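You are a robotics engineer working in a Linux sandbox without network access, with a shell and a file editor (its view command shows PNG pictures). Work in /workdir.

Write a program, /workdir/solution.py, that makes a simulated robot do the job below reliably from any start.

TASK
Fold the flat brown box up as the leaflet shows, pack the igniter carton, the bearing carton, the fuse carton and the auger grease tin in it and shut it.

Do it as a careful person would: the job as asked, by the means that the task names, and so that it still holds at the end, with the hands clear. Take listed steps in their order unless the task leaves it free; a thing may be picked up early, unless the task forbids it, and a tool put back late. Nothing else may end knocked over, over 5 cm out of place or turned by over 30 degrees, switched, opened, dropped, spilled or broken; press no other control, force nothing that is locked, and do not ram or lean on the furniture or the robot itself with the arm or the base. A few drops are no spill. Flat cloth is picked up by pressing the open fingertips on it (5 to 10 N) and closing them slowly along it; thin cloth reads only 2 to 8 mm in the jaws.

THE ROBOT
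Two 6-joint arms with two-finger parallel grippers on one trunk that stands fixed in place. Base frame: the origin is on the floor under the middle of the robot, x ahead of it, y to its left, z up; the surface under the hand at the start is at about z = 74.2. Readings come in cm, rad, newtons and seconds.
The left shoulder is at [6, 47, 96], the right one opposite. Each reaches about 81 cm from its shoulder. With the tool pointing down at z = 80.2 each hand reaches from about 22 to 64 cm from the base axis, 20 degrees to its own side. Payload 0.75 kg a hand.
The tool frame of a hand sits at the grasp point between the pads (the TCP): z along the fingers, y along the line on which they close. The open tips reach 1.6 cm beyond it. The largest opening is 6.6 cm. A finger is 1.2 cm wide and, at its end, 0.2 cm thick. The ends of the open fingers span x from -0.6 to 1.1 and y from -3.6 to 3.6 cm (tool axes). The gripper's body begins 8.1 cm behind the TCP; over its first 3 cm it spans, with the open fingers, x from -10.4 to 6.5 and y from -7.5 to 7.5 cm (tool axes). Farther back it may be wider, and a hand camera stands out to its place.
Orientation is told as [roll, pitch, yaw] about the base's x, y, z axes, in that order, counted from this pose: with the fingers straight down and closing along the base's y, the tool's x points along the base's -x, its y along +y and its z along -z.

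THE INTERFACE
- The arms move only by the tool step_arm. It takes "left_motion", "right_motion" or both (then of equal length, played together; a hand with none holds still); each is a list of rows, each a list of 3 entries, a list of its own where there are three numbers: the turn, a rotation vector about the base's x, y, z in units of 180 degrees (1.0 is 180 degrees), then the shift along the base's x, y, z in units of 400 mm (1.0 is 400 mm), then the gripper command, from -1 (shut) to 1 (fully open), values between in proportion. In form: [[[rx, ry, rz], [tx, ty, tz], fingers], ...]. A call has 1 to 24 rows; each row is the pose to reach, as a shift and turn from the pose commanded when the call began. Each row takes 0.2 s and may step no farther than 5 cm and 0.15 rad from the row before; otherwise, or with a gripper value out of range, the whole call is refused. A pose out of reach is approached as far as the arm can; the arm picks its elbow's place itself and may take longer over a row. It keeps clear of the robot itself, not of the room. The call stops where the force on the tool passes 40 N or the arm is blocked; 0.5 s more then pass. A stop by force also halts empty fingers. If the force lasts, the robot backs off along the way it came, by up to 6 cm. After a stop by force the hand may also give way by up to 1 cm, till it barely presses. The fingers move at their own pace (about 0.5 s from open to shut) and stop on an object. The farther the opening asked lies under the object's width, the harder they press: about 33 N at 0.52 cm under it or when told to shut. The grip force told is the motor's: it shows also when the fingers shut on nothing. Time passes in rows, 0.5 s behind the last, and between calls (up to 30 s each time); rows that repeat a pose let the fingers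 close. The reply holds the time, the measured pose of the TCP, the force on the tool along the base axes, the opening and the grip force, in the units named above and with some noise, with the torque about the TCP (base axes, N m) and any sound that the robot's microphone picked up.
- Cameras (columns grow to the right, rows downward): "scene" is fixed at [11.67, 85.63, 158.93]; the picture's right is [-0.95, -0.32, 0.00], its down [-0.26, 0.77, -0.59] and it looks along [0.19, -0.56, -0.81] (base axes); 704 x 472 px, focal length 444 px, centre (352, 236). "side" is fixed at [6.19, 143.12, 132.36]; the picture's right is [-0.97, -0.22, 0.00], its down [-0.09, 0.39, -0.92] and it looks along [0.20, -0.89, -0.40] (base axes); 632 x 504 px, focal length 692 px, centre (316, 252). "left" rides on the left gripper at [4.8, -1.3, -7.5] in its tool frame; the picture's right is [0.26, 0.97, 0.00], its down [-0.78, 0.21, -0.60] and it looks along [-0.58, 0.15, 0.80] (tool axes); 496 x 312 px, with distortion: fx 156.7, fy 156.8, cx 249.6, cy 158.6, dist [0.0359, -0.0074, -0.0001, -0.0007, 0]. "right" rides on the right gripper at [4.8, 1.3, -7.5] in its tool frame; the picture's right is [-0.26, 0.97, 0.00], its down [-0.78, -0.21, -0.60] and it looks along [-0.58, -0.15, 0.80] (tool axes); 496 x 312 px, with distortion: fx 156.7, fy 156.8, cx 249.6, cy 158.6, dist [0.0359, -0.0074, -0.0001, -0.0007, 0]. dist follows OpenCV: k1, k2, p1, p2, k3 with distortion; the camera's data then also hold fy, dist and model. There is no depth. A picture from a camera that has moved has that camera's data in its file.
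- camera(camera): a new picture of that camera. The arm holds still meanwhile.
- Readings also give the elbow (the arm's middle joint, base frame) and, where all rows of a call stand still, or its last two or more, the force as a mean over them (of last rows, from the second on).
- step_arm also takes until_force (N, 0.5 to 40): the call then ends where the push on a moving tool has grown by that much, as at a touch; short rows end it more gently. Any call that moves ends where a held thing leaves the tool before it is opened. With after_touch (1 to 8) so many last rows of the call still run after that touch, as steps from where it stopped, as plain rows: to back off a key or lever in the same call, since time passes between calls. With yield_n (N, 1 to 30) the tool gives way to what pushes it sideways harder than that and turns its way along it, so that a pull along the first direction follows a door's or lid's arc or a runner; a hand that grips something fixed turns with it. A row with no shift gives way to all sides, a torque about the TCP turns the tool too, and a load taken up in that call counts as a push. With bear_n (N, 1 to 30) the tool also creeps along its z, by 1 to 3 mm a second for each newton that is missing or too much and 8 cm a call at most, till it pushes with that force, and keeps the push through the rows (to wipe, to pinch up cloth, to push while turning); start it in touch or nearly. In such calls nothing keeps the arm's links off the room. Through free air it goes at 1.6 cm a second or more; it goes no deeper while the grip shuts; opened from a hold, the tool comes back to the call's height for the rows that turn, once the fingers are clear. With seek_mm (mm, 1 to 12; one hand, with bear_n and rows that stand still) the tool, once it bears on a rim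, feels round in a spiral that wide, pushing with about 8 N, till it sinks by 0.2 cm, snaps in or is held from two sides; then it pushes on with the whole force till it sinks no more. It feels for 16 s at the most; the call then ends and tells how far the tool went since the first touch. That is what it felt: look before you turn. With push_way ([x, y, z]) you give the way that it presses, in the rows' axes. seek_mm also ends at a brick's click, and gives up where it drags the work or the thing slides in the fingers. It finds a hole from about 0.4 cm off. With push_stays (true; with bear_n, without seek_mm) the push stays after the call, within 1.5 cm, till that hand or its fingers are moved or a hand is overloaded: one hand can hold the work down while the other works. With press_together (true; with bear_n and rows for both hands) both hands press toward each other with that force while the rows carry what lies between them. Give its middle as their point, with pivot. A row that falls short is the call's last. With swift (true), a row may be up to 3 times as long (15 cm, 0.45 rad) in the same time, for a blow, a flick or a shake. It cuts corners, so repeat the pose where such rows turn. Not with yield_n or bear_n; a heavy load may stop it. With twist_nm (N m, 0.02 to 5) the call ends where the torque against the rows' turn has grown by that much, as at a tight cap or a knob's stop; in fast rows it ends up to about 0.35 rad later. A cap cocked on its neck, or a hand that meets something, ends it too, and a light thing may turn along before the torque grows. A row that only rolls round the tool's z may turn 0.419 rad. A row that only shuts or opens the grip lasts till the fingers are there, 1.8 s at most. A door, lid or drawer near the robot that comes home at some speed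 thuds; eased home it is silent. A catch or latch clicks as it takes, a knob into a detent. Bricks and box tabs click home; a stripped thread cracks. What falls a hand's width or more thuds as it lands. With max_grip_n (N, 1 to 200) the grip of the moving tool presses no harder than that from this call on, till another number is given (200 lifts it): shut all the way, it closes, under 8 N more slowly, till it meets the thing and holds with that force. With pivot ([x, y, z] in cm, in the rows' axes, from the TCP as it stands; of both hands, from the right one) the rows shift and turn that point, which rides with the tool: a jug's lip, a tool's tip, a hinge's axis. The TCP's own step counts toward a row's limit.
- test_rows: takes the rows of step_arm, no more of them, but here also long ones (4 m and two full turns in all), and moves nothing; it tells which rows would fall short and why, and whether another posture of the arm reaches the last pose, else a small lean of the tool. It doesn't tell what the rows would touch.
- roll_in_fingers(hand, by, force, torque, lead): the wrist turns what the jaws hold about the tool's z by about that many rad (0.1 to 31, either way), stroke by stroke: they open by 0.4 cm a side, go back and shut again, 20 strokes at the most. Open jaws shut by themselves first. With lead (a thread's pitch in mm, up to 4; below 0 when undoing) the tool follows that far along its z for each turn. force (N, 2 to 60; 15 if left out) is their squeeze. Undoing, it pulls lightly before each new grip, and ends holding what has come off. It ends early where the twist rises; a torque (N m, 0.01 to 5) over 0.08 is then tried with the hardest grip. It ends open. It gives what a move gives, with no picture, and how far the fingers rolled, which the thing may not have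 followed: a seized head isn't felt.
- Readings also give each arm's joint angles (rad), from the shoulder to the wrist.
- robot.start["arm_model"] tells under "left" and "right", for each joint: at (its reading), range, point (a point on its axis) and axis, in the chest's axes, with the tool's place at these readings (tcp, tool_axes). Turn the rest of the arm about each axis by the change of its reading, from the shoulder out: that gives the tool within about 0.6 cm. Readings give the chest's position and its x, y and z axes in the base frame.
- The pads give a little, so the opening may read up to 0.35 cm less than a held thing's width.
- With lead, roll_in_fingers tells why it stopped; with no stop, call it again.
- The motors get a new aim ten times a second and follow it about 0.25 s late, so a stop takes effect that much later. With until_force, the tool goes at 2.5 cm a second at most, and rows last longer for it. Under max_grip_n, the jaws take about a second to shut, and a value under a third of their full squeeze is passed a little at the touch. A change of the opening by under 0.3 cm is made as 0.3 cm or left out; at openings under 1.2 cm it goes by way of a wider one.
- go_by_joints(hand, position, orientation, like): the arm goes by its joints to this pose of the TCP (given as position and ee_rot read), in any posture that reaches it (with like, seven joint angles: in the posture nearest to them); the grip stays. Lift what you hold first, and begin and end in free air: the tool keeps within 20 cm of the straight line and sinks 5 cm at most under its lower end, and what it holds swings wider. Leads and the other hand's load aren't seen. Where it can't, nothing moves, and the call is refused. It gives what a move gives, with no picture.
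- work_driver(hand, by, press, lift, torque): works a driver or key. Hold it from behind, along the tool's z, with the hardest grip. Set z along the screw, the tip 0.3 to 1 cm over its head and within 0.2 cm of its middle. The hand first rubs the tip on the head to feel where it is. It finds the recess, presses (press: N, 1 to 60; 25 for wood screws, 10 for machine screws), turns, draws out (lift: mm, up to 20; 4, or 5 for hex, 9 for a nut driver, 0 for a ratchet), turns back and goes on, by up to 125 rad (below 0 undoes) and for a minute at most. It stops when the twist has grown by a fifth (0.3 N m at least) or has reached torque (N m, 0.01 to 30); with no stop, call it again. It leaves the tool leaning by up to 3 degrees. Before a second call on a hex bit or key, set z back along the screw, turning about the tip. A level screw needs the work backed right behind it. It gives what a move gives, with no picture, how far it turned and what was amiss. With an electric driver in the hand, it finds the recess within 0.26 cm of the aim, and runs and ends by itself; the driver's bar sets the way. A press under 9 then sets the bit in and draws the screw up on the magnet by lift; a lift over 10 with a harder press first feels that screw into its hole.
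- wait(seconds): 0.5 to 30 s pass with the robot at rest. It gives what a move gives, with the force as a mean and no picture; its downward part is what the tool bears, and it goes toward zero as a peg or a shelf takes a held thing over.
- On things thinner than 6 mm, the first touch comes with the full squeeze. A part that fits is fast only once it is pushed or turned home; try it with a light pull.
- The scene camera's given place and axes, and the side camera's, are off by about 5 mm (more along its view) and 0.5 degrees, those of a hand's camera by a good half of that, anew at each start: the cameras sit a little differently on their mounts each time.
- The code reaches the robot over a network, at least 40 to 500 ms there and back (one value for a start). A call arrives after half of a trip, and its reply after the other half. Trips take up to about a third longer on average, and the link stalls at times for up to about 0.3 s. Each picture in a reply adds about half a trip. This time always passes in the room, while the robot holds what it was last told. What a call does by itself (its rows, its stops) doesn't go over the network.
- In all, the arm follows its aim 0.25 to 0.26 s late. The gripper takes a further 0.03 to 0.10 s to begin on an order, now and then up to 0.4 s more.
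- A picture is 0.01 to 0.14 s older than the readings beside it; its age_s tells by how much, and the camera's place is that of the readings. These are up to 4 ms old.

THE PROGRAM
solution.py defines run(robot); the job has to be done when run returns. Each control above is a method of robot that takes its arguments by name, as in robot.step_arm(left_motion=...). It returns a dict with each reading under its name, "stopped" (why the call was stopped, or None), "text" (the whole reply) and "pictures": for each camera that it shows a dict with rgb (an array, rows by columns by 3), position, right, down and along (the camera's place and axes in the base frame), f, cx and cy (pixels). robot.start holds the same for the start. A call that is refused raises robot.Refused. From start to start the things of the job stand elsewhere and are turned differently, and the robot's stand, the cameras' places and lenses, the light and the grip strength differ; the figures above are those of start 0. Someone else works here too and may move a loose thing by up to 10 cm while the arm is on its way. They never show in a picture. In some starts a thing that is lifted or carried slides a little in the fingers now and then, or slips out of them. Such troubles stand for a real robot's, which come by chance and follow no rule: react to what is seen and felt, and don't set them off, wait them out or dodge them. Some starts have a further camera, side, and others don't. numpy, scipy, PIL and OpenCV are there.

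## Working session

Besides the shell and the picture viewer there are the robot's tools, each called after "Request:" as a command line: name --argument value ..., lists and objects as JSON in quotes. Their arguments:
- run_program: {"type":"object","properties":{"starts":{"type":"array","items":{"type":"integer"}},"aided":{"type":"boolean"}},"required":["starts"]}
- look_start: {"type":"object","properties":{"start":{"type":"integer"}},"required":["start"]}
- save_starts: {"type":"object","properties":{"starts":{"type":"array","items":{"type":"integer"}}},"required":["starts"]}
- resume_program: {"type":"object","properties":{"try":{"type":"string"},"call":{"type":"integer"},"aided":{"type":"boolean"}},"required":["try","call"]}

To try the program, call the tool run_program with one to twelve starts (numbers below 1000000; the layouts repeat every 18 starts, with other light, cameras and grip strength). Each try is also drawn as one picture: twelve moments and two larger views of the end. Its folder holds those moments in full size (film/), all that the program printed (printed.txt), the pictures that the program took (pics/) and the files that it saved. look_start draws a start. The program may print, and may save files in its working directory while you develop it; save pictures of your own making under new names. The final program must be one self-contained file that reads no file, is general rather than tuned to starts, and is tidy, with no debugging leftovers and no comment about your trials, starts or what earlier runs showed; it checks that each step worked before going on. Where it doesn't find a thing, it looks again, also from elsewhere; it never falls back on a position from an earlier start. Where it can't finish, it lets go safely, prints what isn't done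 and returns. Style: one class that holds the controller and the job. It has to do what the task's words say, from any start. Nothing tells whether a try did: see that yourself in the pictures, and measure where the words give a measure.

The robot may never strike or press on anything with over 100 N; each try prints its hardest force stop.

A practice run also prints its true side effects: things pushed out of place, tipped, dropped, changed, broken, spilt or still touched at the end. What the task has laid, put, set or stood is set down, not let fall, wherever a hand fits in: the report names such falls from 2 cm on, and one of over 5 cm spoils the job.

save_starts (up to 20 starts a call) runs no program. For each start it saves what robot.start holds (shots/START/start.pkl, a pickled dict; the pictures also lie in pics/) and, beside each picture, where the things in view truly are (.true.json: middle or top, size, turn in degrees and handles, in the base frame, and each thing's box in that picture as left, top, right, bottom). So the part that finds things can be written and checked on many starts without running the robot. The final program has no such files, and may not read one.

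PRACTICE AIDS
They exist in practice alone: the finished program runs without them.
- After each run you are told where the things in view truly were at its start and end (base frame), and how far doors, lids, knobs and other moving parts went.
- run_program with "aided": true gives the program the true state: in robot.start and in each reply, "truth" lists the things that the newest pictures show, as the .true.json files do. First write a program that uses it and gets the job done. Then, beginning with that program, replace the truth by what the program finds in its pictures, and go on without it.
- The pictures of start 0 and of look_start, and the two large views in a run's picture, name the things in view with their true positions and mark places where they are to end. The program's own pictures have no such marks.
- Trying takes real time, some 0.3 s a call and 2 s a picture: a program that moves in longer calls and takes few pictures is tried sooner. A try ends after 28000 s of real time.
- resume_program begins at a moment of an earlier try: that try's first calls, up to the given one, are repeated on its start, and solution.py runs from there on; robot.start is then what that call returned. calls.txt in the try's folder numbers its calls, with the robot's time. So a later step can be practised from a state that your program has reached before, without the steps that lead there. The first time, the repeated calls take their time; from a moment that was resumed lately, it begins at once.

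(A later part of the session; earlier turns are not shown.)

```bash
cd /workdir && cat src/5_front.py src/6_lid.py src/9_tail.py solution.py
```

```text
class Part:
    # ---------------------------------------------------------------- the ears and the front wall
    def hold_floor(self, hand, v, R):
        def hold():
            return {hand: self.spot((0, v, CARD), R, grip=0, push=-15 * Z)}

        self.approach(hold, gaps=(3, 0.7), height=7, max_grip_n=200)
        self.bear(**hold())

    def bend_ear(self, name):
        """Walk an ear round with the outer finger, then squeeze it toward its side wall with the inner one."""
        m, e = 1 if 'far' in name else -1, 1 if 'back' in name else -1
        hand, top = ('left', 163) if e > 0 else ('right', 158)

        def finger(angle, which, width=None, gap=0., height=0.8, push=0, reach=4.3):
            c, s = cs(angle)
            out, tilt = vec(m * c, e * s, 0), np.interp(angle, [0, 40], [10, 0])
            point = vec(m * 10.2, e * 9.35, height + tilt / 9) + reach * vec(-m * s, e * c, 0) + (0.55 * abs(s) + 0.15 + gap) * out
            if width is None:
                width = 10.3 - m * point[0] + np.interp(angle, [45, 70, 100, 140], [0.3, 1.4, 1.4, 0])
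            return self.spot(point, tool(-90 * e, -24 * e, m * tilt), which * m * X, width, width, -push * out)

        start, before = np.clip(self.angle(name), -40, -8), self.box[:3].copy()
        self.approach(lambda: {hand: finger(start, 1, 6, 1.6)}, gaps=(4.5, 0), height=7)
        self.expect(name, 60, 40)
        self.move(**{hand: [finger(angle, 1, np.interp(angle, [30, 80], [6, 4]), push=4) for angle in np.linspace(start, 100, 10)]
                     + [finger(70, 1, 3), finger(50, 1, 3, 0.5), finger(40, 1, 3, 2, reach=6.6)]}, step=1.5)
        self.move(**{hand: [finger(40, -1, 3, 2, reach=6.6), finger(40, -1, 3, 0.6)]
                     + [finger(angle, -1, push=3) for angle in np.linspace(50, 125, 7)]}, step=1.5)
        self.move(**{hand: [finger(angle, -1) for angle in np.linspace(133, top, 4)]}, step=1.5, dwell=5)
        reached = m * self.tip(hand)[0] > 7.5
        self.move(**{hand: [finger(angle, -1) for angle in (150, 135, 120, 100)]
                     + [finger(80, -1, 5.6, 1, height) for height in (0.8, 7)]}, step=1.5)
        self.expect(name, 83, 30)
        self.look(hand)
        if not reached or np.any(np.abs(self.box[:3] - before) > (1, 1, 4)):
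            self.expect(name, min(self.angle(name), 50), 20)
            raise Trouble(f'the box gave way to the {name}')

    def fold_ears(self, which, y):
        names = [f'{end} {which} ear' for end in ('far', 'near')]
        holder = ('left', 4, tool(-90, -32)) if which == 'front' else ('right', -2, tool(0, 25))

        def bend_both():
            self.carry(*(('left', self.far_wall) if which == 'front' else ('right', self.front_wall)), self.station(35.7, y, 1.5, 2))
            self.hold_floor(*holder)
            for name in names:
                if self.angle(name) < 60:
                    self.bend_ear(name)
                    if self.angle(name) > 60:
                        self.expect(name, 85, 0)
            self.move(**{holder[0]: self.here(holder[0], 7 * Z)}, free=holder[:1])

        self.attempt(f'folding the {which} ears', bend_both, lambda: min(map(self.angle, names)) > 60, 4)

    def front_slope(self):
        return self.angle('front') + (self.angle('rim') + self.angle('inner')) / 2

    def lift_front(self):
        """Tilt the blank by a side wall, get a finger under the front panels and bend them up."""
        def wall(grip, tilt=0, push=0):
            return self.spot((10.35, -1, 2.8 + 36.4 * np.tan(np.radians(tilt))), tool(90, -25 - tilt), grip=grip, push=-push * Z)

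        def finger(angle, push=0, gap=0):
            (c, s), lean = cs(angle), np.interp(angle, [12, 60], [35, 20])
            point = (5.5, -9.15 - 10.4 * c + 2 * cs(lean + 3)[1] - gap, 0.15 + 10.4 * s - 2 * cs(lean + 3)[0])
            return self.spot(point, tool(0, lean), -Y, 5, 5, push * vec(0, s, c))

        self.approach(lambda: {'left': wall(3.5), 'right': finger(10, gap=3.5)}, gaps=(4, 0))
        self.move(wall(0), max_grip_n=25, dwell=4)
        self.move(wall(0, 3.5))
        self.move(right=finger(10), step=1)
        self.move(wall(0, 0, 12))
        self.move(right=[finger(angle, 4) for angle in np.linspace(10, 75, 10)[1:]], step=2)
        self.move(right=[finger(angle) for angle in (60, 45, 30)] + [finger(25, gap=4)], step=2)
        self.move(wall(3), dwell=3)
        self.move(self.here('left', 5 * Z))
        for name, angle, doubt in (('front', 30, 12), ('rim', 0, 3), ('inner', 0, 4)):
            self.expect(name, angle, doubt)
        self.look(*HANDS)

    def roll_front(self):
        """Push the front wall upright, and with one finger behind it roll its inner wall over with the other."""
        def low(angle, gap=0):
            c, s = cs(angle)
            return self.spot((0, -9.45 - 10 * c - gap, 10 * s - 1.65), tool(0, 28), Y, 1.5, 1.5, (0, 4 * (gap == 0), 0))

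        def roll(angle, grip=None):
            (c, s), (c2, s2) = cs(angle), cs(min(0.7 * angle, 90))
            lean, r = np.interp(angle, [90, 115, 135, 160], [28, 24, 13, 0]), np.interp(angle, [90, 125], [3.6, 4.1])
            v, height = -9.15 + 0.68 * s2 + r * s - 0.15 * c, 5.05 + 0.68 * c2 + r * c + 0.15 * s
            width = np.interp(angle, [0, 40, 70], [1.5, 0.8, 0.1]) + (v + 9.3) / cs(lean)[0]
            push = np.interp(angle, [0, 30, 110, 140, 170, 180], [3, 5, 7, 10, 10, 4]) * (vec(0, c, -s) if angle < 90 else -Z)
            return self.spot((0, v, height), tool(0, lean), Y, width, width if grip is None else grip, push)

        def wide(v):
            return self.spot((0, v, 3.3), tool(0, 28), -Y, OPEN, OPEN)

        self.hold_floor('left', 3, tool(90, -32))
        if self.angle('rim') + self.angle('inner') < 50:
            self.approach(lambda: {'right': low(self.front_slope(), 3)}, gaps=(4, 0), height=11)
            self.move(right=[low(angle) for angle in np.linspace(self.front_slope(), 85, 6)] + [roll(0)], step=1.5)
            self.move(right=[roll(angle) for angle in range(10, 91, 10)], step=1)
        else:
            self.approach(lambda: {'right': wide(-15.5)}, gaps=(5, 0), height=11)
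            self.move(right=[wide(-9.6), roll(90)], step=1)
        for name, angle, doubt in (('front', 70, 20), ('rim', 65, 20), ('inner', 80, 25)):
            self.expect(name, angle, doubt)
        for first, last in ((100, 130), (140, 150), (160, 160), (170, 170), (180, 180)):
            self.move(right=[roll(angle) for angle in range(first, last + 1, 10)], step=1)
        self.move(right=roll(180, 0), dwell=3)
        self.click_tabs()
        self.move(left=self.here('left', 7 * Z), free=['left'])
        self.look(*HANDS)

    def click_tabs(self):
        """Stroke down the double wall with the jaws just about it, till its tabs click into the floor."""
        def jaws(height, grip, push=0):
            return self.spot((0, -8.8, height), tool(0), grip=grip, push=-push * Z)

        self.move(right=self.here('right', grip=2.5), dwell=2)
        for width in (0.95, 0.85, 0.75, 0.6):
            if self.clicks < 2:
                self.move(right=jaws(2.2, 2.5), free=['right'])
                self.move(right=jaws(2.2, width), dwell=4)
                self.move(right=jaws(1, width, 14), step=0.3, dwell=3)
                self.move(right=jaws(1, 2.5), dwell=2)
        self.move(right=jaws(8, 2.5), free=['right'])

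    def fold_front(self):
        self.attempt('lifting the front wall', self.lift_front, lambda: self.front_slope() > 20)
        self.attempt('rolling the front wall over', self.roll_front,
                     lambda: self.angle('front') > 80 and self.angle('rim') + self.angle('inner') > 150 and self.clicks > 0)
        for name, angle in (('front', 90), ('rim', 82), ('inner', 98), ('far side', 90), ('near side', 90),
                            ('far front ear', 90), ('near front ear', 90)):
            self.expect(name, angle, 0)

    def front_wall(self, grip, height=2.5, tilt=0, push=0):
        """The right hand's hold on the finished front wall, by which it may tip the box toward itself."""
        c, s = cs(tilt)
        return self.spot((0, -9.3 + 0.5 * c - height * s, 0.5 * s + height * c), tool(0, 1 + tilt), grip=grip, push=-push * Z)
class Part:
    # ---------------------------------------------------------------- the back wall and the lid
    def lid_frame(self, back=None, lid=None):
        """The middle of the lid's hinge, the way along the lid and the way out of its inner face."""
        if back is None:
            back, lid = self.angle('back'), self.angle('lid')
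        return vec(0, 9.15, CARD / 2) + 4.94 * vec(0, *cs(back)), vec(0, *cs(back + lid)), vec(0, *cs(back + lid + 90))

    def raise_lid(self):
        """Tip the box by its front wall, get a finger under the lid's end and swing lid and back wall up."""
        def finger(back, lid, gap=0, drop=2.5):
            hinge, along, _ = self.lid_frame(back, lid)
            lean = np.interp(back + lid, [10, 60, 120], [35, 25, 15])
            c, s = cs(lean + 3)
            return self.spot(hinge + 21.3 * along + vec(0, gap - drop * s, -drop * c), tool(0, -lean), Y, OPEN, OPEN)

        start = max(4, self.angle('back') + 0.8 * self.angle('lid'))
        if start < 10:
            self.approach(lambda: {'right': self.front_wall(3, 1), 'left': finger(4, 4, 5)}, gaps=(5.5, 2, 0), height=7, max_grip_n=200)
            self.move(right=self.front_wall(0, 1), dwell=3)
            self.move(right=[self.front_wall(0, 1, tilt, 6) for tilt in (10, 16)], dwell=3)
            self.move(left=finger(4, 4), step=1)
            self.move(right=self.front_wall(0, 1, 0, 6))
            self.move(right=self.front_wall(3, 1), dwell=2)
            self.move(right=self.front_wall(3, 7))
            for name in ('back', 'lid', 'flap'):
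                self.expect(name, 3, 5)
        else:
            self.approach(lambda: {'left': finger(start, 0, 4)}, gaps=(4, 0), height=22)
        self.hold_floor('right', -2, tool(0, 25))
        self.move(left=[finger(angle / 1.64, angle / 2.05) for angle in np.linspace(start, 107, 12)], step=2, dwell=8)
        self.move(left=[finger(*angles) for angles in ((85, 15), (70, 12), (55, 10), (42, 8))]
                  + [finger(42, 8, 2), finger(42, 8, 2, -4)], step=2)
        self.move(right=self.here('right', 7 * Z), free=['right'])
        for name, angle, doubt in (('back', 35, 12), ('lid', 8, 10), ('flap', 0, 5)):
            self.expect(name, angle, doubt)
        self.look(*HANDS)

    def bend_wing(self, end):
        """Take a wing loosely between the jaws and turn it over its crease."""
        m, name = 1 if end == 'far' else -1, end + ' wing'

        def jaws(angle, grip=None, back=0):
            (hinge, along, inward), (c, s) = self.lid_frame(), cs(angle)
            across = m * c * X + s * inward
            slant = cs(np.interp(angle, [0, 60], [13, 22]))
            pointing = -slant[0] * along - slant[1] * across
            return self.grasp(hinge + m * 9.67 * X + 13 * along + 1.9 * across - back * pointing, pointing, m * s * X - c * inward, grip)

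        start = self.angle(name)
        self.approach(lambda: {'left': jaws(start, OPEN, 6)}, gaps=(0,), height=22)
        self.expect(name, 40, 30)
        self.move(left=jaws(start, OPEN), free=['left'])
        self.move(left=jaws(start, 0.45), dwell=3)
        self.move(left=[jaws(angle) for angle in np.linspace(start, 118, 9)[1:]], dwell=6)
        self.move(left=[jaws(angle) for angle in np.linspace(118, 65, 6)[1:]])
        self.move(left=jaws(65, 3), dwell=2)
        self.move(left=jaws(65, 3, 10), free=['left'])
        self.expect(name, 58, 15)
        self.watch_lid()

    def press_wing(self, end):
        """Push a wing over with one finger and squeeze it flat on the lid, so that it springs back square."""
        m, name = 1 if end == 'far' else -1, end + ' wing'

        def jaws(out, height, width, roll=0, back=0):
            (hinge, along, inward), (c, s) = self.lid_frame(), cs(roll)
            closing = c * inward + m * s * X
            point = hinge + (13.3 + back) * along + m * (9.67 + out + 1.15 * c) * X + (height - 1.15 * s) * inward
            return self.grasp(point - width / 2 * closing, -along, -closing, width)

        path = [(-0.9, 2.8, 4.6, 0), (-1.1, 2.9, 4.4, 28), (-2.3, 2.1, 2.5, 12), (-3, 1, 1.15, 0), (-3.1, 0.15, 0, 0)]
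        self.approach(lambda: {'left': jaws(3, 2.55, 4.6, 0, 9)}, gaps=(0,), height=22)
        self.expect(name, 75, 25)
        self.move(left=jaws(3, 2.55, 4.6), free=['left'])
        for place in path:
            self.move(left=jaws(*place), step=0.5, dwell=1 if place[2] else 8)
        self.move(left=[jaws(*place) for place in path[-2::-1]] + [jaws(1.5, 2.8, 4.6)], step=1)
        self.move(left=jaws(1.5, 2.8, 4.6, 0, 9), free=['left'])
        self.expect(name, 92, 15)
        self.watch_lid()

    def bend_flap(self):
        """Pinch the lid's flap and turn it over its crease, with the lid giving way a little."""
        def jaws(angle, grip=None, back=0):
            share = np.interp(angle, [50, 113], [1, 0.6])
            (hinge, along, inward), (c, s) = self.lid_frame(share * self.angle('back'), share * self.angle('lid')), cs(angle)
            across = c * along + s * inward
            return self.grasp(hinge + 17.31 * along + (1.7 + back) * across, -across, s * along - c * inward, grip)

        start = self.angle('flap')
        self.approach(lambda: {'left': jaws(start, OPEN, 6)}, gaps=(0,), height=24)
        self.expect('flap', 40, 30)
        self.move(left=jaws(start, OPEN), free=['left'])
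        self.move(left=jaws(start, 0), dwell=3)
        self.move(left=[jaws(angle) for angle in np.linspace(start, 113, 10)[1:]], dwell=6)
        self.move(left=[jaws(angle) for angle in np.linspace(113, 65, 6)[1:]])
        self.move(left=jaws(65, 3), dwell=2)
        self.move(left=jaws(65, 3, 6), free=['left'])
        self.expect('flap', 56, 15)
        self.watch_lid()

    def watch_lid(self):
        for name in ('back', 'lid'):
            self.expect(name, self.angle(name), 6)
        self.look('left')

    def fold_wing(self, end, place):
        name = end + ' wing'
        self.carry('right', self.front_wall, place)
        self.attempt(f'bending the {name}', lambda: self.bend_wing(end), lambda: self.angle(name) > 45)
        self.attempt(f'creasing the {name}', lambda: self.press_wing(end), lambda: self.angle(name) > 87, 4)

    def lid_up(self):
        self.attempt('raising the back wall', self.raise_lid, lambda: self.angle('back') > 22)

    def wings(self):
        self.fold_wing('far', vec(37.5, 4, 11))
        self.fold_wing('near', vec(35, 2, -13))
        self.attempt('bending the flap', self.bend_flap, lambda: self.angle('flap') > 42)
        self.carry('right', self.front_wall, vec(34, -5, -3))

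    # ---------------------------------------------------------------- shutting
    def shut_lid(self):
        """The left hand swings the lid over and then backs the box up; the right tucks the flap in and presses the lid home."""
        def rim(push=0, v=-8.55, height=5.25):
            return self.spot((0, v, height), tool(0, 42), grip=0, push=-push * Z)

        def pusher(back, lid, gap=0, push=0, shift=0):
            hinge, along, inward = self.lid_frame(back, lid)
            point = hinge + np.interp(back + lid, [90, 140], [14, 8]) * along - (0.6 + gap) * inward + shift * Y
            return self.waypoint(point, tool(-90, -np.interp(back + lid, [45, 120], [55, 50])), 0, push * inward)

        def backing(gap, height):
            return self.waypoint((0, 9.9 + gap, height), tool(-90, -30), OPEN)

        def corner(lid, flap, slack=0, back=0, push=0):
            (hinge, along, inward), (c, s) = self.lid_frame(90, lid), cs(flap)
            on_lid = hinge + 14.71 * along - 0.15 * inward
            on_flap = hinge + 17.31 * along + 2.85 * (c * along + s * inward) + 0.15 * (s * along - c * inward)
            closing = unit(on_lid - on_flap)
            on_flap, pointing = on_flap - slack * closing, np.cross(closing, X)
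            return self.grasp((on_lid + on_flap) / 2 - back * pointing, pointing, closing, np.linalg.norm(on_lid - on_flap), push * inward)

        back, lid = self.angle('back'), self.angle('lid')
        self.approach(lambda: {'right': rim(), 'left': pusher(back, lid, 1, shift=8)}, gaps=(2, 0.5), height=22, max_grip_n=200)
        self.bear(right=rim(15))
        for name, angle, doubt in (('back', 60, 25), ('lid', 30, 25)):
            self.expect(name, angle, doubt)
        path = [(back, lid)] + [p for p in ((35, 10), (50, 12), (70, 12), (88, 14), (90, 25), (90, 32), (90, 42), (90, 52)) if sum(p) > back + lid]
        self.move(left=[pusher(*angles) for angles in path], step=2)
        self.move(right=[rim(), rim(0, -14.5, 8), rim(0, -17.5, 12)], free=['right'])
        self.move(left=[pusher(90, angle, push=2) for angle in (60, 66)], step=1)
        for name, angle, doubt in (('back', 88, 4), ('lid', 66, 8)):
            self.expect(name, angle, doubt)
        self.look()
        self.move(right=[corner(66, 55, 1.5, 7), corner(66, 55, 1.5, 3)], free=['right'])
        self.move(right=corner(70, 55, 1.3), step=1)
        self.move(left=[pusher(90, 66, 2), backing(2.5, 8), backing(1.5, 3)], free=['left'])
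        self.move(left=backing(-0.1, 3), step=0.5)
        self.move(right=[corner(70, flap) for flap in (55, 70, 85, 97, 110)], step=0.6)
        self.move(right=corner(79, 110), step=0.5)
        self.move(right=[corner(79.5, 85), corner(80, 55, 1), corner(86, 55, 1.3)], step=0.6)
        self.move(right=corner(92, 55, 1.3, push=8), step=0.5, dwell=4)
        self.move(self.here('left', vec(0, 4, 8)), self.here('right', vec(0, -2, 8)), step=1, free=HANDS)
        for name, angle, doubt in (('back', 85, 12), ('lid', 85, 20), ('flap', 85, 15)):
            self.expect(name, angle, doubt)
        self.call('wait', seconds=5)
        self.look(*HANDS)

    def is_shut(self):
        return self.angle('back') > 80 and self.angle('back') + self.angle('lid') > 174
class Part:
    # ---------------------------------------------------------------- the job
    def attempt(self, what, step, done, tries=3):
        """Repeat a step till it is seen to be done."""
        for _ in range(tries):
            if done():
                return
            try:
                step()
            except Trouble as trouble:
                self.recover(trouble)
        if not done():
            raise Trouble(f'{what} did not succeed')

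    def recover(self, trouble):
        self.back_off()
        self.look(*HANDS)

    def prepare(self):
        self.survey()
        standing = np.where(np.equal(STATE, 'far side'), 90., 0)
        self.stations = {'far': self.station(32.5, 7.3, 4), 'near': self.station(39.7, 5, 0.5, 8, standing)}
        self.free_line = min(-19, self.stations['near'][1] - 22.5)

    def far_side(self):
        self.drag(self.stations['far'])
        self.calibrate()
        self.fold_side('far')

    def near_side(self):
        self.fold_side('near')

    def front_ears(self):
        self.fold_ears('front', 7)

    def back_ears(self):
        self.fold_ears('back', 1)

    def shut(self):
        self.attempt('shutting the lid', self.shut_lid, self.is_shut, 4)

    def run(self):
        self.prepare()
import sys; sys.path.insert(0,'/workdir')
from dev import *
def run(robot):
    Dev(robot).dev('auto').everything()
```

```bash
cd /workdir && cat dev.py build.py L.sh tx.py dry.py mont.py; ls runs | tail -20; nproc; free -g
```

```text
import pickle,time,traceback,sys,glob,json
from full import *
np.set_printoptions(precision=2,suppress=True,linewidth=200)
NAMES={'front':'front wall','rim':'wall top','inner':'inner wall','back':'back wall','lid':'lid','flap':'lid flap'}
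for a,b in(('far','right'),('near','left')): NAMES.update({a+' side':b+' side',a+' front ear':b+' front ear',a+' back ear':b+' back ear',a+' wing':b+' lid wing'})
SHORT=dict(zip(STATE,'x y yaw FW WT IW BW L LF fS fFE fBE fW nS nFE nBE nW'.split()))
class Dev(BoxPacker):
    def dev(s,resume=None):
        s.out=open('log.txt','w'); s.n=0; s.seen={}; s.shown={}; s.t0=time.time()
        s.done=[]
        if resume=='auto':
            resume=None; sig=np.r_[s.arms['left'].q,s.arms['right'].q]; best=.012
            for f in sorted(glob.glob('/workdir/runs/*/sig_*.json'))[::-1][:600]:
                d=np.abs(np.array(json.load(open(f)))-sig).max()
                if d<best-.0005: best=d; resume=(f.split('/')[-2],int(f.split('_')[-1][:-5]))
            s.log('resume',resume,best)
        if resume: s.__dict__.update(pickle.load(open('/workdir/runs/%s/state_%d.pkl'%resume,'rb')))
        s.note(s.reply); return s
    def save(s,tag=''):
        json.dump(np.r_[s.arms['left'].q,s.arms['right'].q].tolist(),open('sig_%d.json'%s.n,'w'))
        pickle.dump({k:v for k,v in s.__dict__.items() if k not in('robot','out','reply','t0','shown','survey_views','plain','owner')},open('state_%d.pkl'%s.n,'wb')); s.log('==',tag,'saved',s.n,'clock',s.reply.get('clock'),'real',round(time.time()-s.t0))
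    def log(s,*a): print(*a,file=s.out,flush=True)
    def note(s,r):
        for t in r.get('truth',[]): s.seen[t['name'].replace('flat brown box ','').replace('flat brown box','box')]=dict(t,n=s.n)
    def call(s,name,**k):
        r=super().call(name,**k); s.n+=1; s.note(r)
        extra=[l for l in r['text'].split('\n') if l and not l.startswith(("stops so","left_",'right_','chest','clock','left joints','right joints','picture','camera'))]
        print(s.n,name,sys._getframe(2).f_code.co_name,{h:(s.tipof(h).round(1).tolist(),s.arms[h].force.round().tolist(),s.arms[h].width) for h in HANDS},s.truths(),file=open('texts.txt','a'))
        if extra and name!='camera': s.log('   >>',s.n,' | '.join(extra)[:160])
        return r
    def tipof(s,h):
        a=s.arms[h]; p,R=s.true_pose(a); return s.axes.T@(p+R@a.touch-s.origin)
    def true_state(s):
        t=s.seen.get('box'); 
        if not t: return None
        yaw=t['yaw']
        for n,sg in(('front wall',-1),('back wall',1)):
            if n in s.seen:
                y=np.degrees(np.arctan2(sg*s.seen[n]['axis'][1],sg*s.seen[n]['axis'][0]))
                if abs(y-yaw)<1: yaw=(y+yaw)/2; break
        return np.array([*t['centre'][:2],yaw]+[s.seen.get(NAMES[n],{}).get('now',0) for n in STATE[3:]])
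    def truths(s):
        T=s.true_state()
        return '' if T is None else ' '.join(f'{SHORT[n]}={v:.3g}' for n,v in zip(STATE,T) if abs(v)>.9)+f" tilt={s.seen['box']['tilt']}"*(s.seen['box']['tilt']>0)
    def compare(s,views,tag=''):
        T=s.true_state(); o=[]
        for i,n in enumerate(STATE[3:],3):
            stale='?' if T is not None and s.seen.get(NAMES[n],{}).get('n',0)<s.n-4 else ''
            e=0 if T is None else s.box[i]-T[i]
            if abs(s.box[i]-s.shown.get(n,0))>3 or abs(e-s.shown.get(n+'e',0))>4 and not stale:
                o.append(f'{SHORT[n]}={s.box[i]:.0f}'+(f'~{s.doubt[i]:.0f}' if s.doubt[i]>2.5 else '')+(f'({T[i]:.0f}{stale})' if abs(e)>2.5 else '')); s.shown[n]=s.box[i]; s.shown[n+'e']=e
        s.log(f'#{s.n} {tag}',*s.box[:3].round(1),'' if T is None else 'e'+str((s.box[:3]-T[:3]).round(1)),f'q={s.borne_out(views):.2f}',*o)
    def fit(s,views,tune=False):
        before=s.box.copy(),s.doubt.copy(); ok=super().fit(views,tune); f=sys._getframe(1)
        while f.f_code.co_name in('look','watch','fit','watch_lid'): f=f.f_back
        T=s.true_state(); e=np.zeros(3) if T is None else s.box[:3]-T[:3]; last=getattr(s,'last_e',e); s.last_e=e
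        if f.f_code.co_name!='approach' or not ok or np.any(np.abs(e-last)>(.3,.3,1)) or np.abs(s.box-before[0])[3:].max()>6 or np.abs(s.box-before[0])[:2].max()>1: s.compare(views,f.f_code.co_name+('' if ok else ' BAD'))
        pickle.dump(([(v.camera.name,v.q,v.K,v.rgb.astype('u1')) for v in views],before,s.box,s.errors,s.true_state()),open(f'fit_{s.n}.pkl','wb'))
        return ok
    def play(s,aims,o):
        k=getattr(s,'fine',0)
        if not k: return super().play(aims,o)
        for i in range(0,len(aims),k): super().play(aims[i:i+k],o)
    def stages(s,*fs):
        try:
            for f in fs:
                f=f if isinstance(f,tuple) else (f,)
                if f[0].__name__ in s.done: continue
                f[0](*f[1:]); s.done.append(f[0].__name__); s.save(f[0].__name__+str(f[1:] or ''))
        except Exception as e: s.log('FAILED',repr(e),[f'{f.name}:{f.lineno}' for f in traceback.extract_tb(e.__traceback__)[1:]]); s.log(s.truths())
    def everything(s,last='shut'):
        L=[s.prepare,s.clear_the_table,s.far_side,s.near_side,s.front_ears,s.fold_front,s.back_ears,s.lid_up,s.wings,s.pack,s.shut]
        s.stages(*L[:[f.__name__ for f in L].index(last)+1])
    def recover(s,t):
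        s.log('TROUBLE',s.n,str(t)[:90],[f'{f.name}:{f.lineno}' for f in traceback.extract_tb(t.__traceback__)[1:-1]],s.truths())
        if getattr(s,'strict',0): raise RuntimeError('strict')
        super().recover(t)
import glob,re
parts=[open(f).read() for f in sorted(glob.glob('/workdir/src/*.py'))]
s=parts[0].replace('class Part:','class BoxPacker:').rstrip()+'\n'
for p in parts[1:]: s+='\n'+p.split('class Part:\n',1)[1].rstrip()+'\n'
s+='\n\ndef run(robot):\n    BoxPacker(robot).run()\n'
open('/workdir/full.py','w').write(s)
cd /workdir; for d in $(ls -d runs/* | tail -${1:-1}); do echo $d; cut -c1-${2:-230} $d/log.txt | sed 's/ clock None//; s/(the readings are from after the stop); the commanded pose is now the measured one//'; done
import sys,glob,re
d=sorted(glob.glob(f'/workdir/runs/{sys.argv[1]}*'))[-1]; a,b=int(sys.argv[2]),int(sys.argv[3]); hands=sys.argv[4] if len(sys.argv)>4 else 'lr'
last=None
for l in open(d+'/texts.txt'):
    m=re.match(r"(\d+) (\S+) (\S+) (\{.*\}) ?(.*)",l)
    if not m or not a<=int(m[1])<=b or m[2]=='camera': continue
    H=eval(m[4]); T=dict(x.split('=') for x in m[5].split()); ch=' '.join(f'{k}={v}' for k,v in T.items() if not last or last.get(k)!=v); last=T
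    print(m[1],m[3][:9],*[h[0].upper()+' %.1f %.1f %.1f'%tuple(v[0])+' F%d,%d,%d'%tuple(v[1])+' w%.2f'%v[2] for h,v in H.items() if h[0] in hands],ch)
"""Dry run of solution.py on a purely kinematic stand-in: catches reach and Python errors, and near misses."""
import sys,pickle,os,json,glob
sys.path.insert(0,'/workdir')
from dev import *
N=sys.argv[1:] or ['4']
class Fake:
    class Refused(Exception): pass
    def __init__(f,n):
        f.start=pickle.load(open(f'/workdir/shots/{n}/start.pkl','rb')); f.t=0; f.T={}; f.n=n
        for p in sorted(glob.glob(f'/workdir/shots/{n}/pics/*.true.json')):
            for t in json.load(open(p))['things']: f.T[t['name']]=t
    def rep(f):
        r=dict(f.start); r['pictures']={}; r['text']=''; r['stopped']=None; r['clock']=round(f.t,1); r['truth']=[]; r['heard']='click, click'
        for h,a in f.job.arms.items():
            q=np.zeros(7); q[JOINTS]=a.goal; r[h+'_joint angles']=q.tolist(); r[h+'_grip_width']=a.grip if a.grip>0 else f.hold
        return r
    hold=0
    def step_arm(f,**k):
        f.t+=.5+.2*max(len(v) for n,v in k.items() if n.endswith('motion'))
        if 'max_grip_n' in k and 'transfer' not in stack(): f.hold=5.9 if k['max_grip_n']<20 else .2
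        return f.rep()
    def wait(f,seconds): f.t+=seconds; return f.rep()
def stack():
    f=sys._getframe(); o=[]
    while f: o.append(f.f_code.co_name); f=f.f_back
    return o
od=Dev.dev
def d(s,resume=None):
    resume=None if resume=='auto' else resume; F.job=s; od(s,resume); s.out=sys.stdout; s.lim={}; s.near={}; s.pics=0; s.dry=s.strict=True
    if resume: s.reply=F.rep()
    return s
Dev.dev=d
def save(s,tag=''):
    print('==',tag,'calls',s.n,'pics',s.pics,'clock',round(F.t),*[h[0]+' j2<%d j3>%d j5>%d j4<%d j6<%d'%tuple(v) for h,v in s.lim.items()],*['%s %.1f %s'%(k,*v) for k,v in s.near.items()]); s.lim.clear(); s.near.clear()
Dev.save=save; Dev.learn=lambda *a:None
def views(s,*n): s.pics+=len(n) or 4; return []
Dev.views=views; Dev.fit=lambda s,*a,**k:True; Dev.borne_out=lambda *a:1.
def fb(s,v):
    t=F.T['flat brown box']; s.box[:3]=*t['centre'][:2],t['yaw']; F.pos={n:vec(*F.T[n]['centre'][:2],F.T[n]['yaw']) for n in GOODS}; return True
Dev.find_blank=fb
def mt(s,v):
    lo=min(p[1] for p in F.pos.values()); lo=min(-30,lo-9); s.table=np.float32([(21,lo),(80,lo),(80,60),(21,60)])
    t=F.T.get('box leaflet',dict(centre=(80,20),yaw=-90)); s.leaflet=np.float32(np.array(mirrored([(21,-9.6),(21,9.6)]))@rot(Z,t['yaw'])[:2,:2].T+t['centre'][:2])
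Dev.map_table=mt
ob=BoxPacker.shut_lid
def sl(s): ob(s); s.expect('lid',92,1)
Dev.shut_lid=sl
orf=BoxPacker.roll_front
def rf(s): orf(s); s.expect('front',90,1); s.expect('inner',99,1)
Dev.roll_front=rf
def fg(s,v,name,centre,half,rise=0):
    f=sys._getframe(1)
    if f.f_code.co_name=='transfer':
        F.hold=GOODS[name][1]
        if half==12:
            p=f.f_locals['plan']; print('  >',name[:5],F.pos[name].round(),'->',s.in_box(centre) if rise else centre,p.hand,p.take) if p.take[1:]!=(0,0) or p.hand=='left' else 0; F.pos[name]=np.array(centre)
    return F.pos[name].copy()
Dev.find_good=fg
Dev.back_off=lambda s:(print('BACK OFF',repr(sys.exc_info()[1]),[f.name for f in traceback.extract_tb(sys.exc_info()[2])]),sys.exit())
om=BoxPacker.play
def play(s,aims,o):
    who=[n for n in stack()[2:] if n not in('travel','approach','look','move','bear','play')][0]
    def note(k,v,lim):
        if v<lim and v<s.near.get(k,(99,))[0]: s.near[k]=(v,who)
    for row in aims:
        P={}
        for h,a in s.arms.items():
            p,R,g=row.get(h,(*a.aim,a.grip)); P[h]=s.hand_points(SimpleNamespace(p=p,R=R),max(g,0)); b=P[h][84:]
            P[h]=np.vstack([P[h],[p-R[:,2]*k+R@e for k in(12,16,20) for e in(3*X,-3*X,3*Y,-3*Y)]])
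            if h in row:
                if (b[:,2]<84.5).any(): note(h[0]+'stand',b[b[:,2]<84.5,0].min()-18,1)
                note(h[0]+'leaf',np.min(np.maximum(.36*(P[h][:,2]-TABLE)-s.inside(s.leaflet,P[h]),P[h][:,2]-101)) if hasattr(s,'leaflet') else 9,1.5)
        note('hands',np.linalg.norm(P['left'][:,None]-P['right'],axis=2).min(),4)
    return om(s,aims,o)
Dev.play=play
of=BoxPacker.aim_for
def af(s,arm,q,*a):
    d=np.degrees(q); v=s.lim.get(arm.hand,[-99,999,999,0,0]); s.lim[arm.hand]=[max(v[0],d[1]),min(v[1],d[2]),min(v[2],d[4]),max(v[3],abs(d[3])),max(v[4],abs(d[5]))]
    return of(s,arm,q,*a)
Dev.aim_for=af
os.makedirs('/tmp/dry',exist_ok=True); os.chdir('/tmp/dry')
import solution
for n in N:
    print('START',n); F=Fake(n)
    try: solution.run(F)
    except SystemExit: pass
import sys,glob
from PIL import Image, ImageDraw
# usage: mont.py cols scale [crop l,t,r,b] files...
cols=int(sys.argv[1]); sc=float(sys.argv[2]); fs=sys.argv[3:]; crop=None
if ',' in fs[0]: crop=tuple(map(int,fs[0].split(','))); fs=fs[1:]
ims=[]
for f in fs:
    im=Image.open(f).convert('RGB')
    if crop and not f.endswith(('left.png','right.png')): im=im.crop(crop)
    if f.endswith(('left.png','right.png')): im=im.rotate(180)
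    im=im.resize((int(im.width*sc),int(im.height*sc)),Image.LANCZOS).point(lambda v:int(255*(v/255)**0.75))
    ImageDraw.Draw(im).text((3,3),f.split('/')[-1][:-4],fill=(255,255,0)); ims.append(im)
w=max(i.width for i in ims);h=max(i.height for i in ims)
M=Image.new('RGB',(w*cols,h*((len(ims)+cols-1)//cols)))
for i,im in enumerate(ims): M.paste(im,((i%cols)*w,(i//cols)*h))
M.save('/workdir/pics/a.png'); print(M.size)
058_start5
058_start9
059_start0
059_start14
059_start3
059_start9
060_start9
061_start9
062_start9
063_start9
064_start9
065_start0
065_start14
065_start3
065_start5
066_start3
067_start0
067_start14
067_start3
067_start5
2
               total        used        free      shared  buff/cache   available
Mem:               3           0           3           0           0           3
Swap:              0           0           0
```

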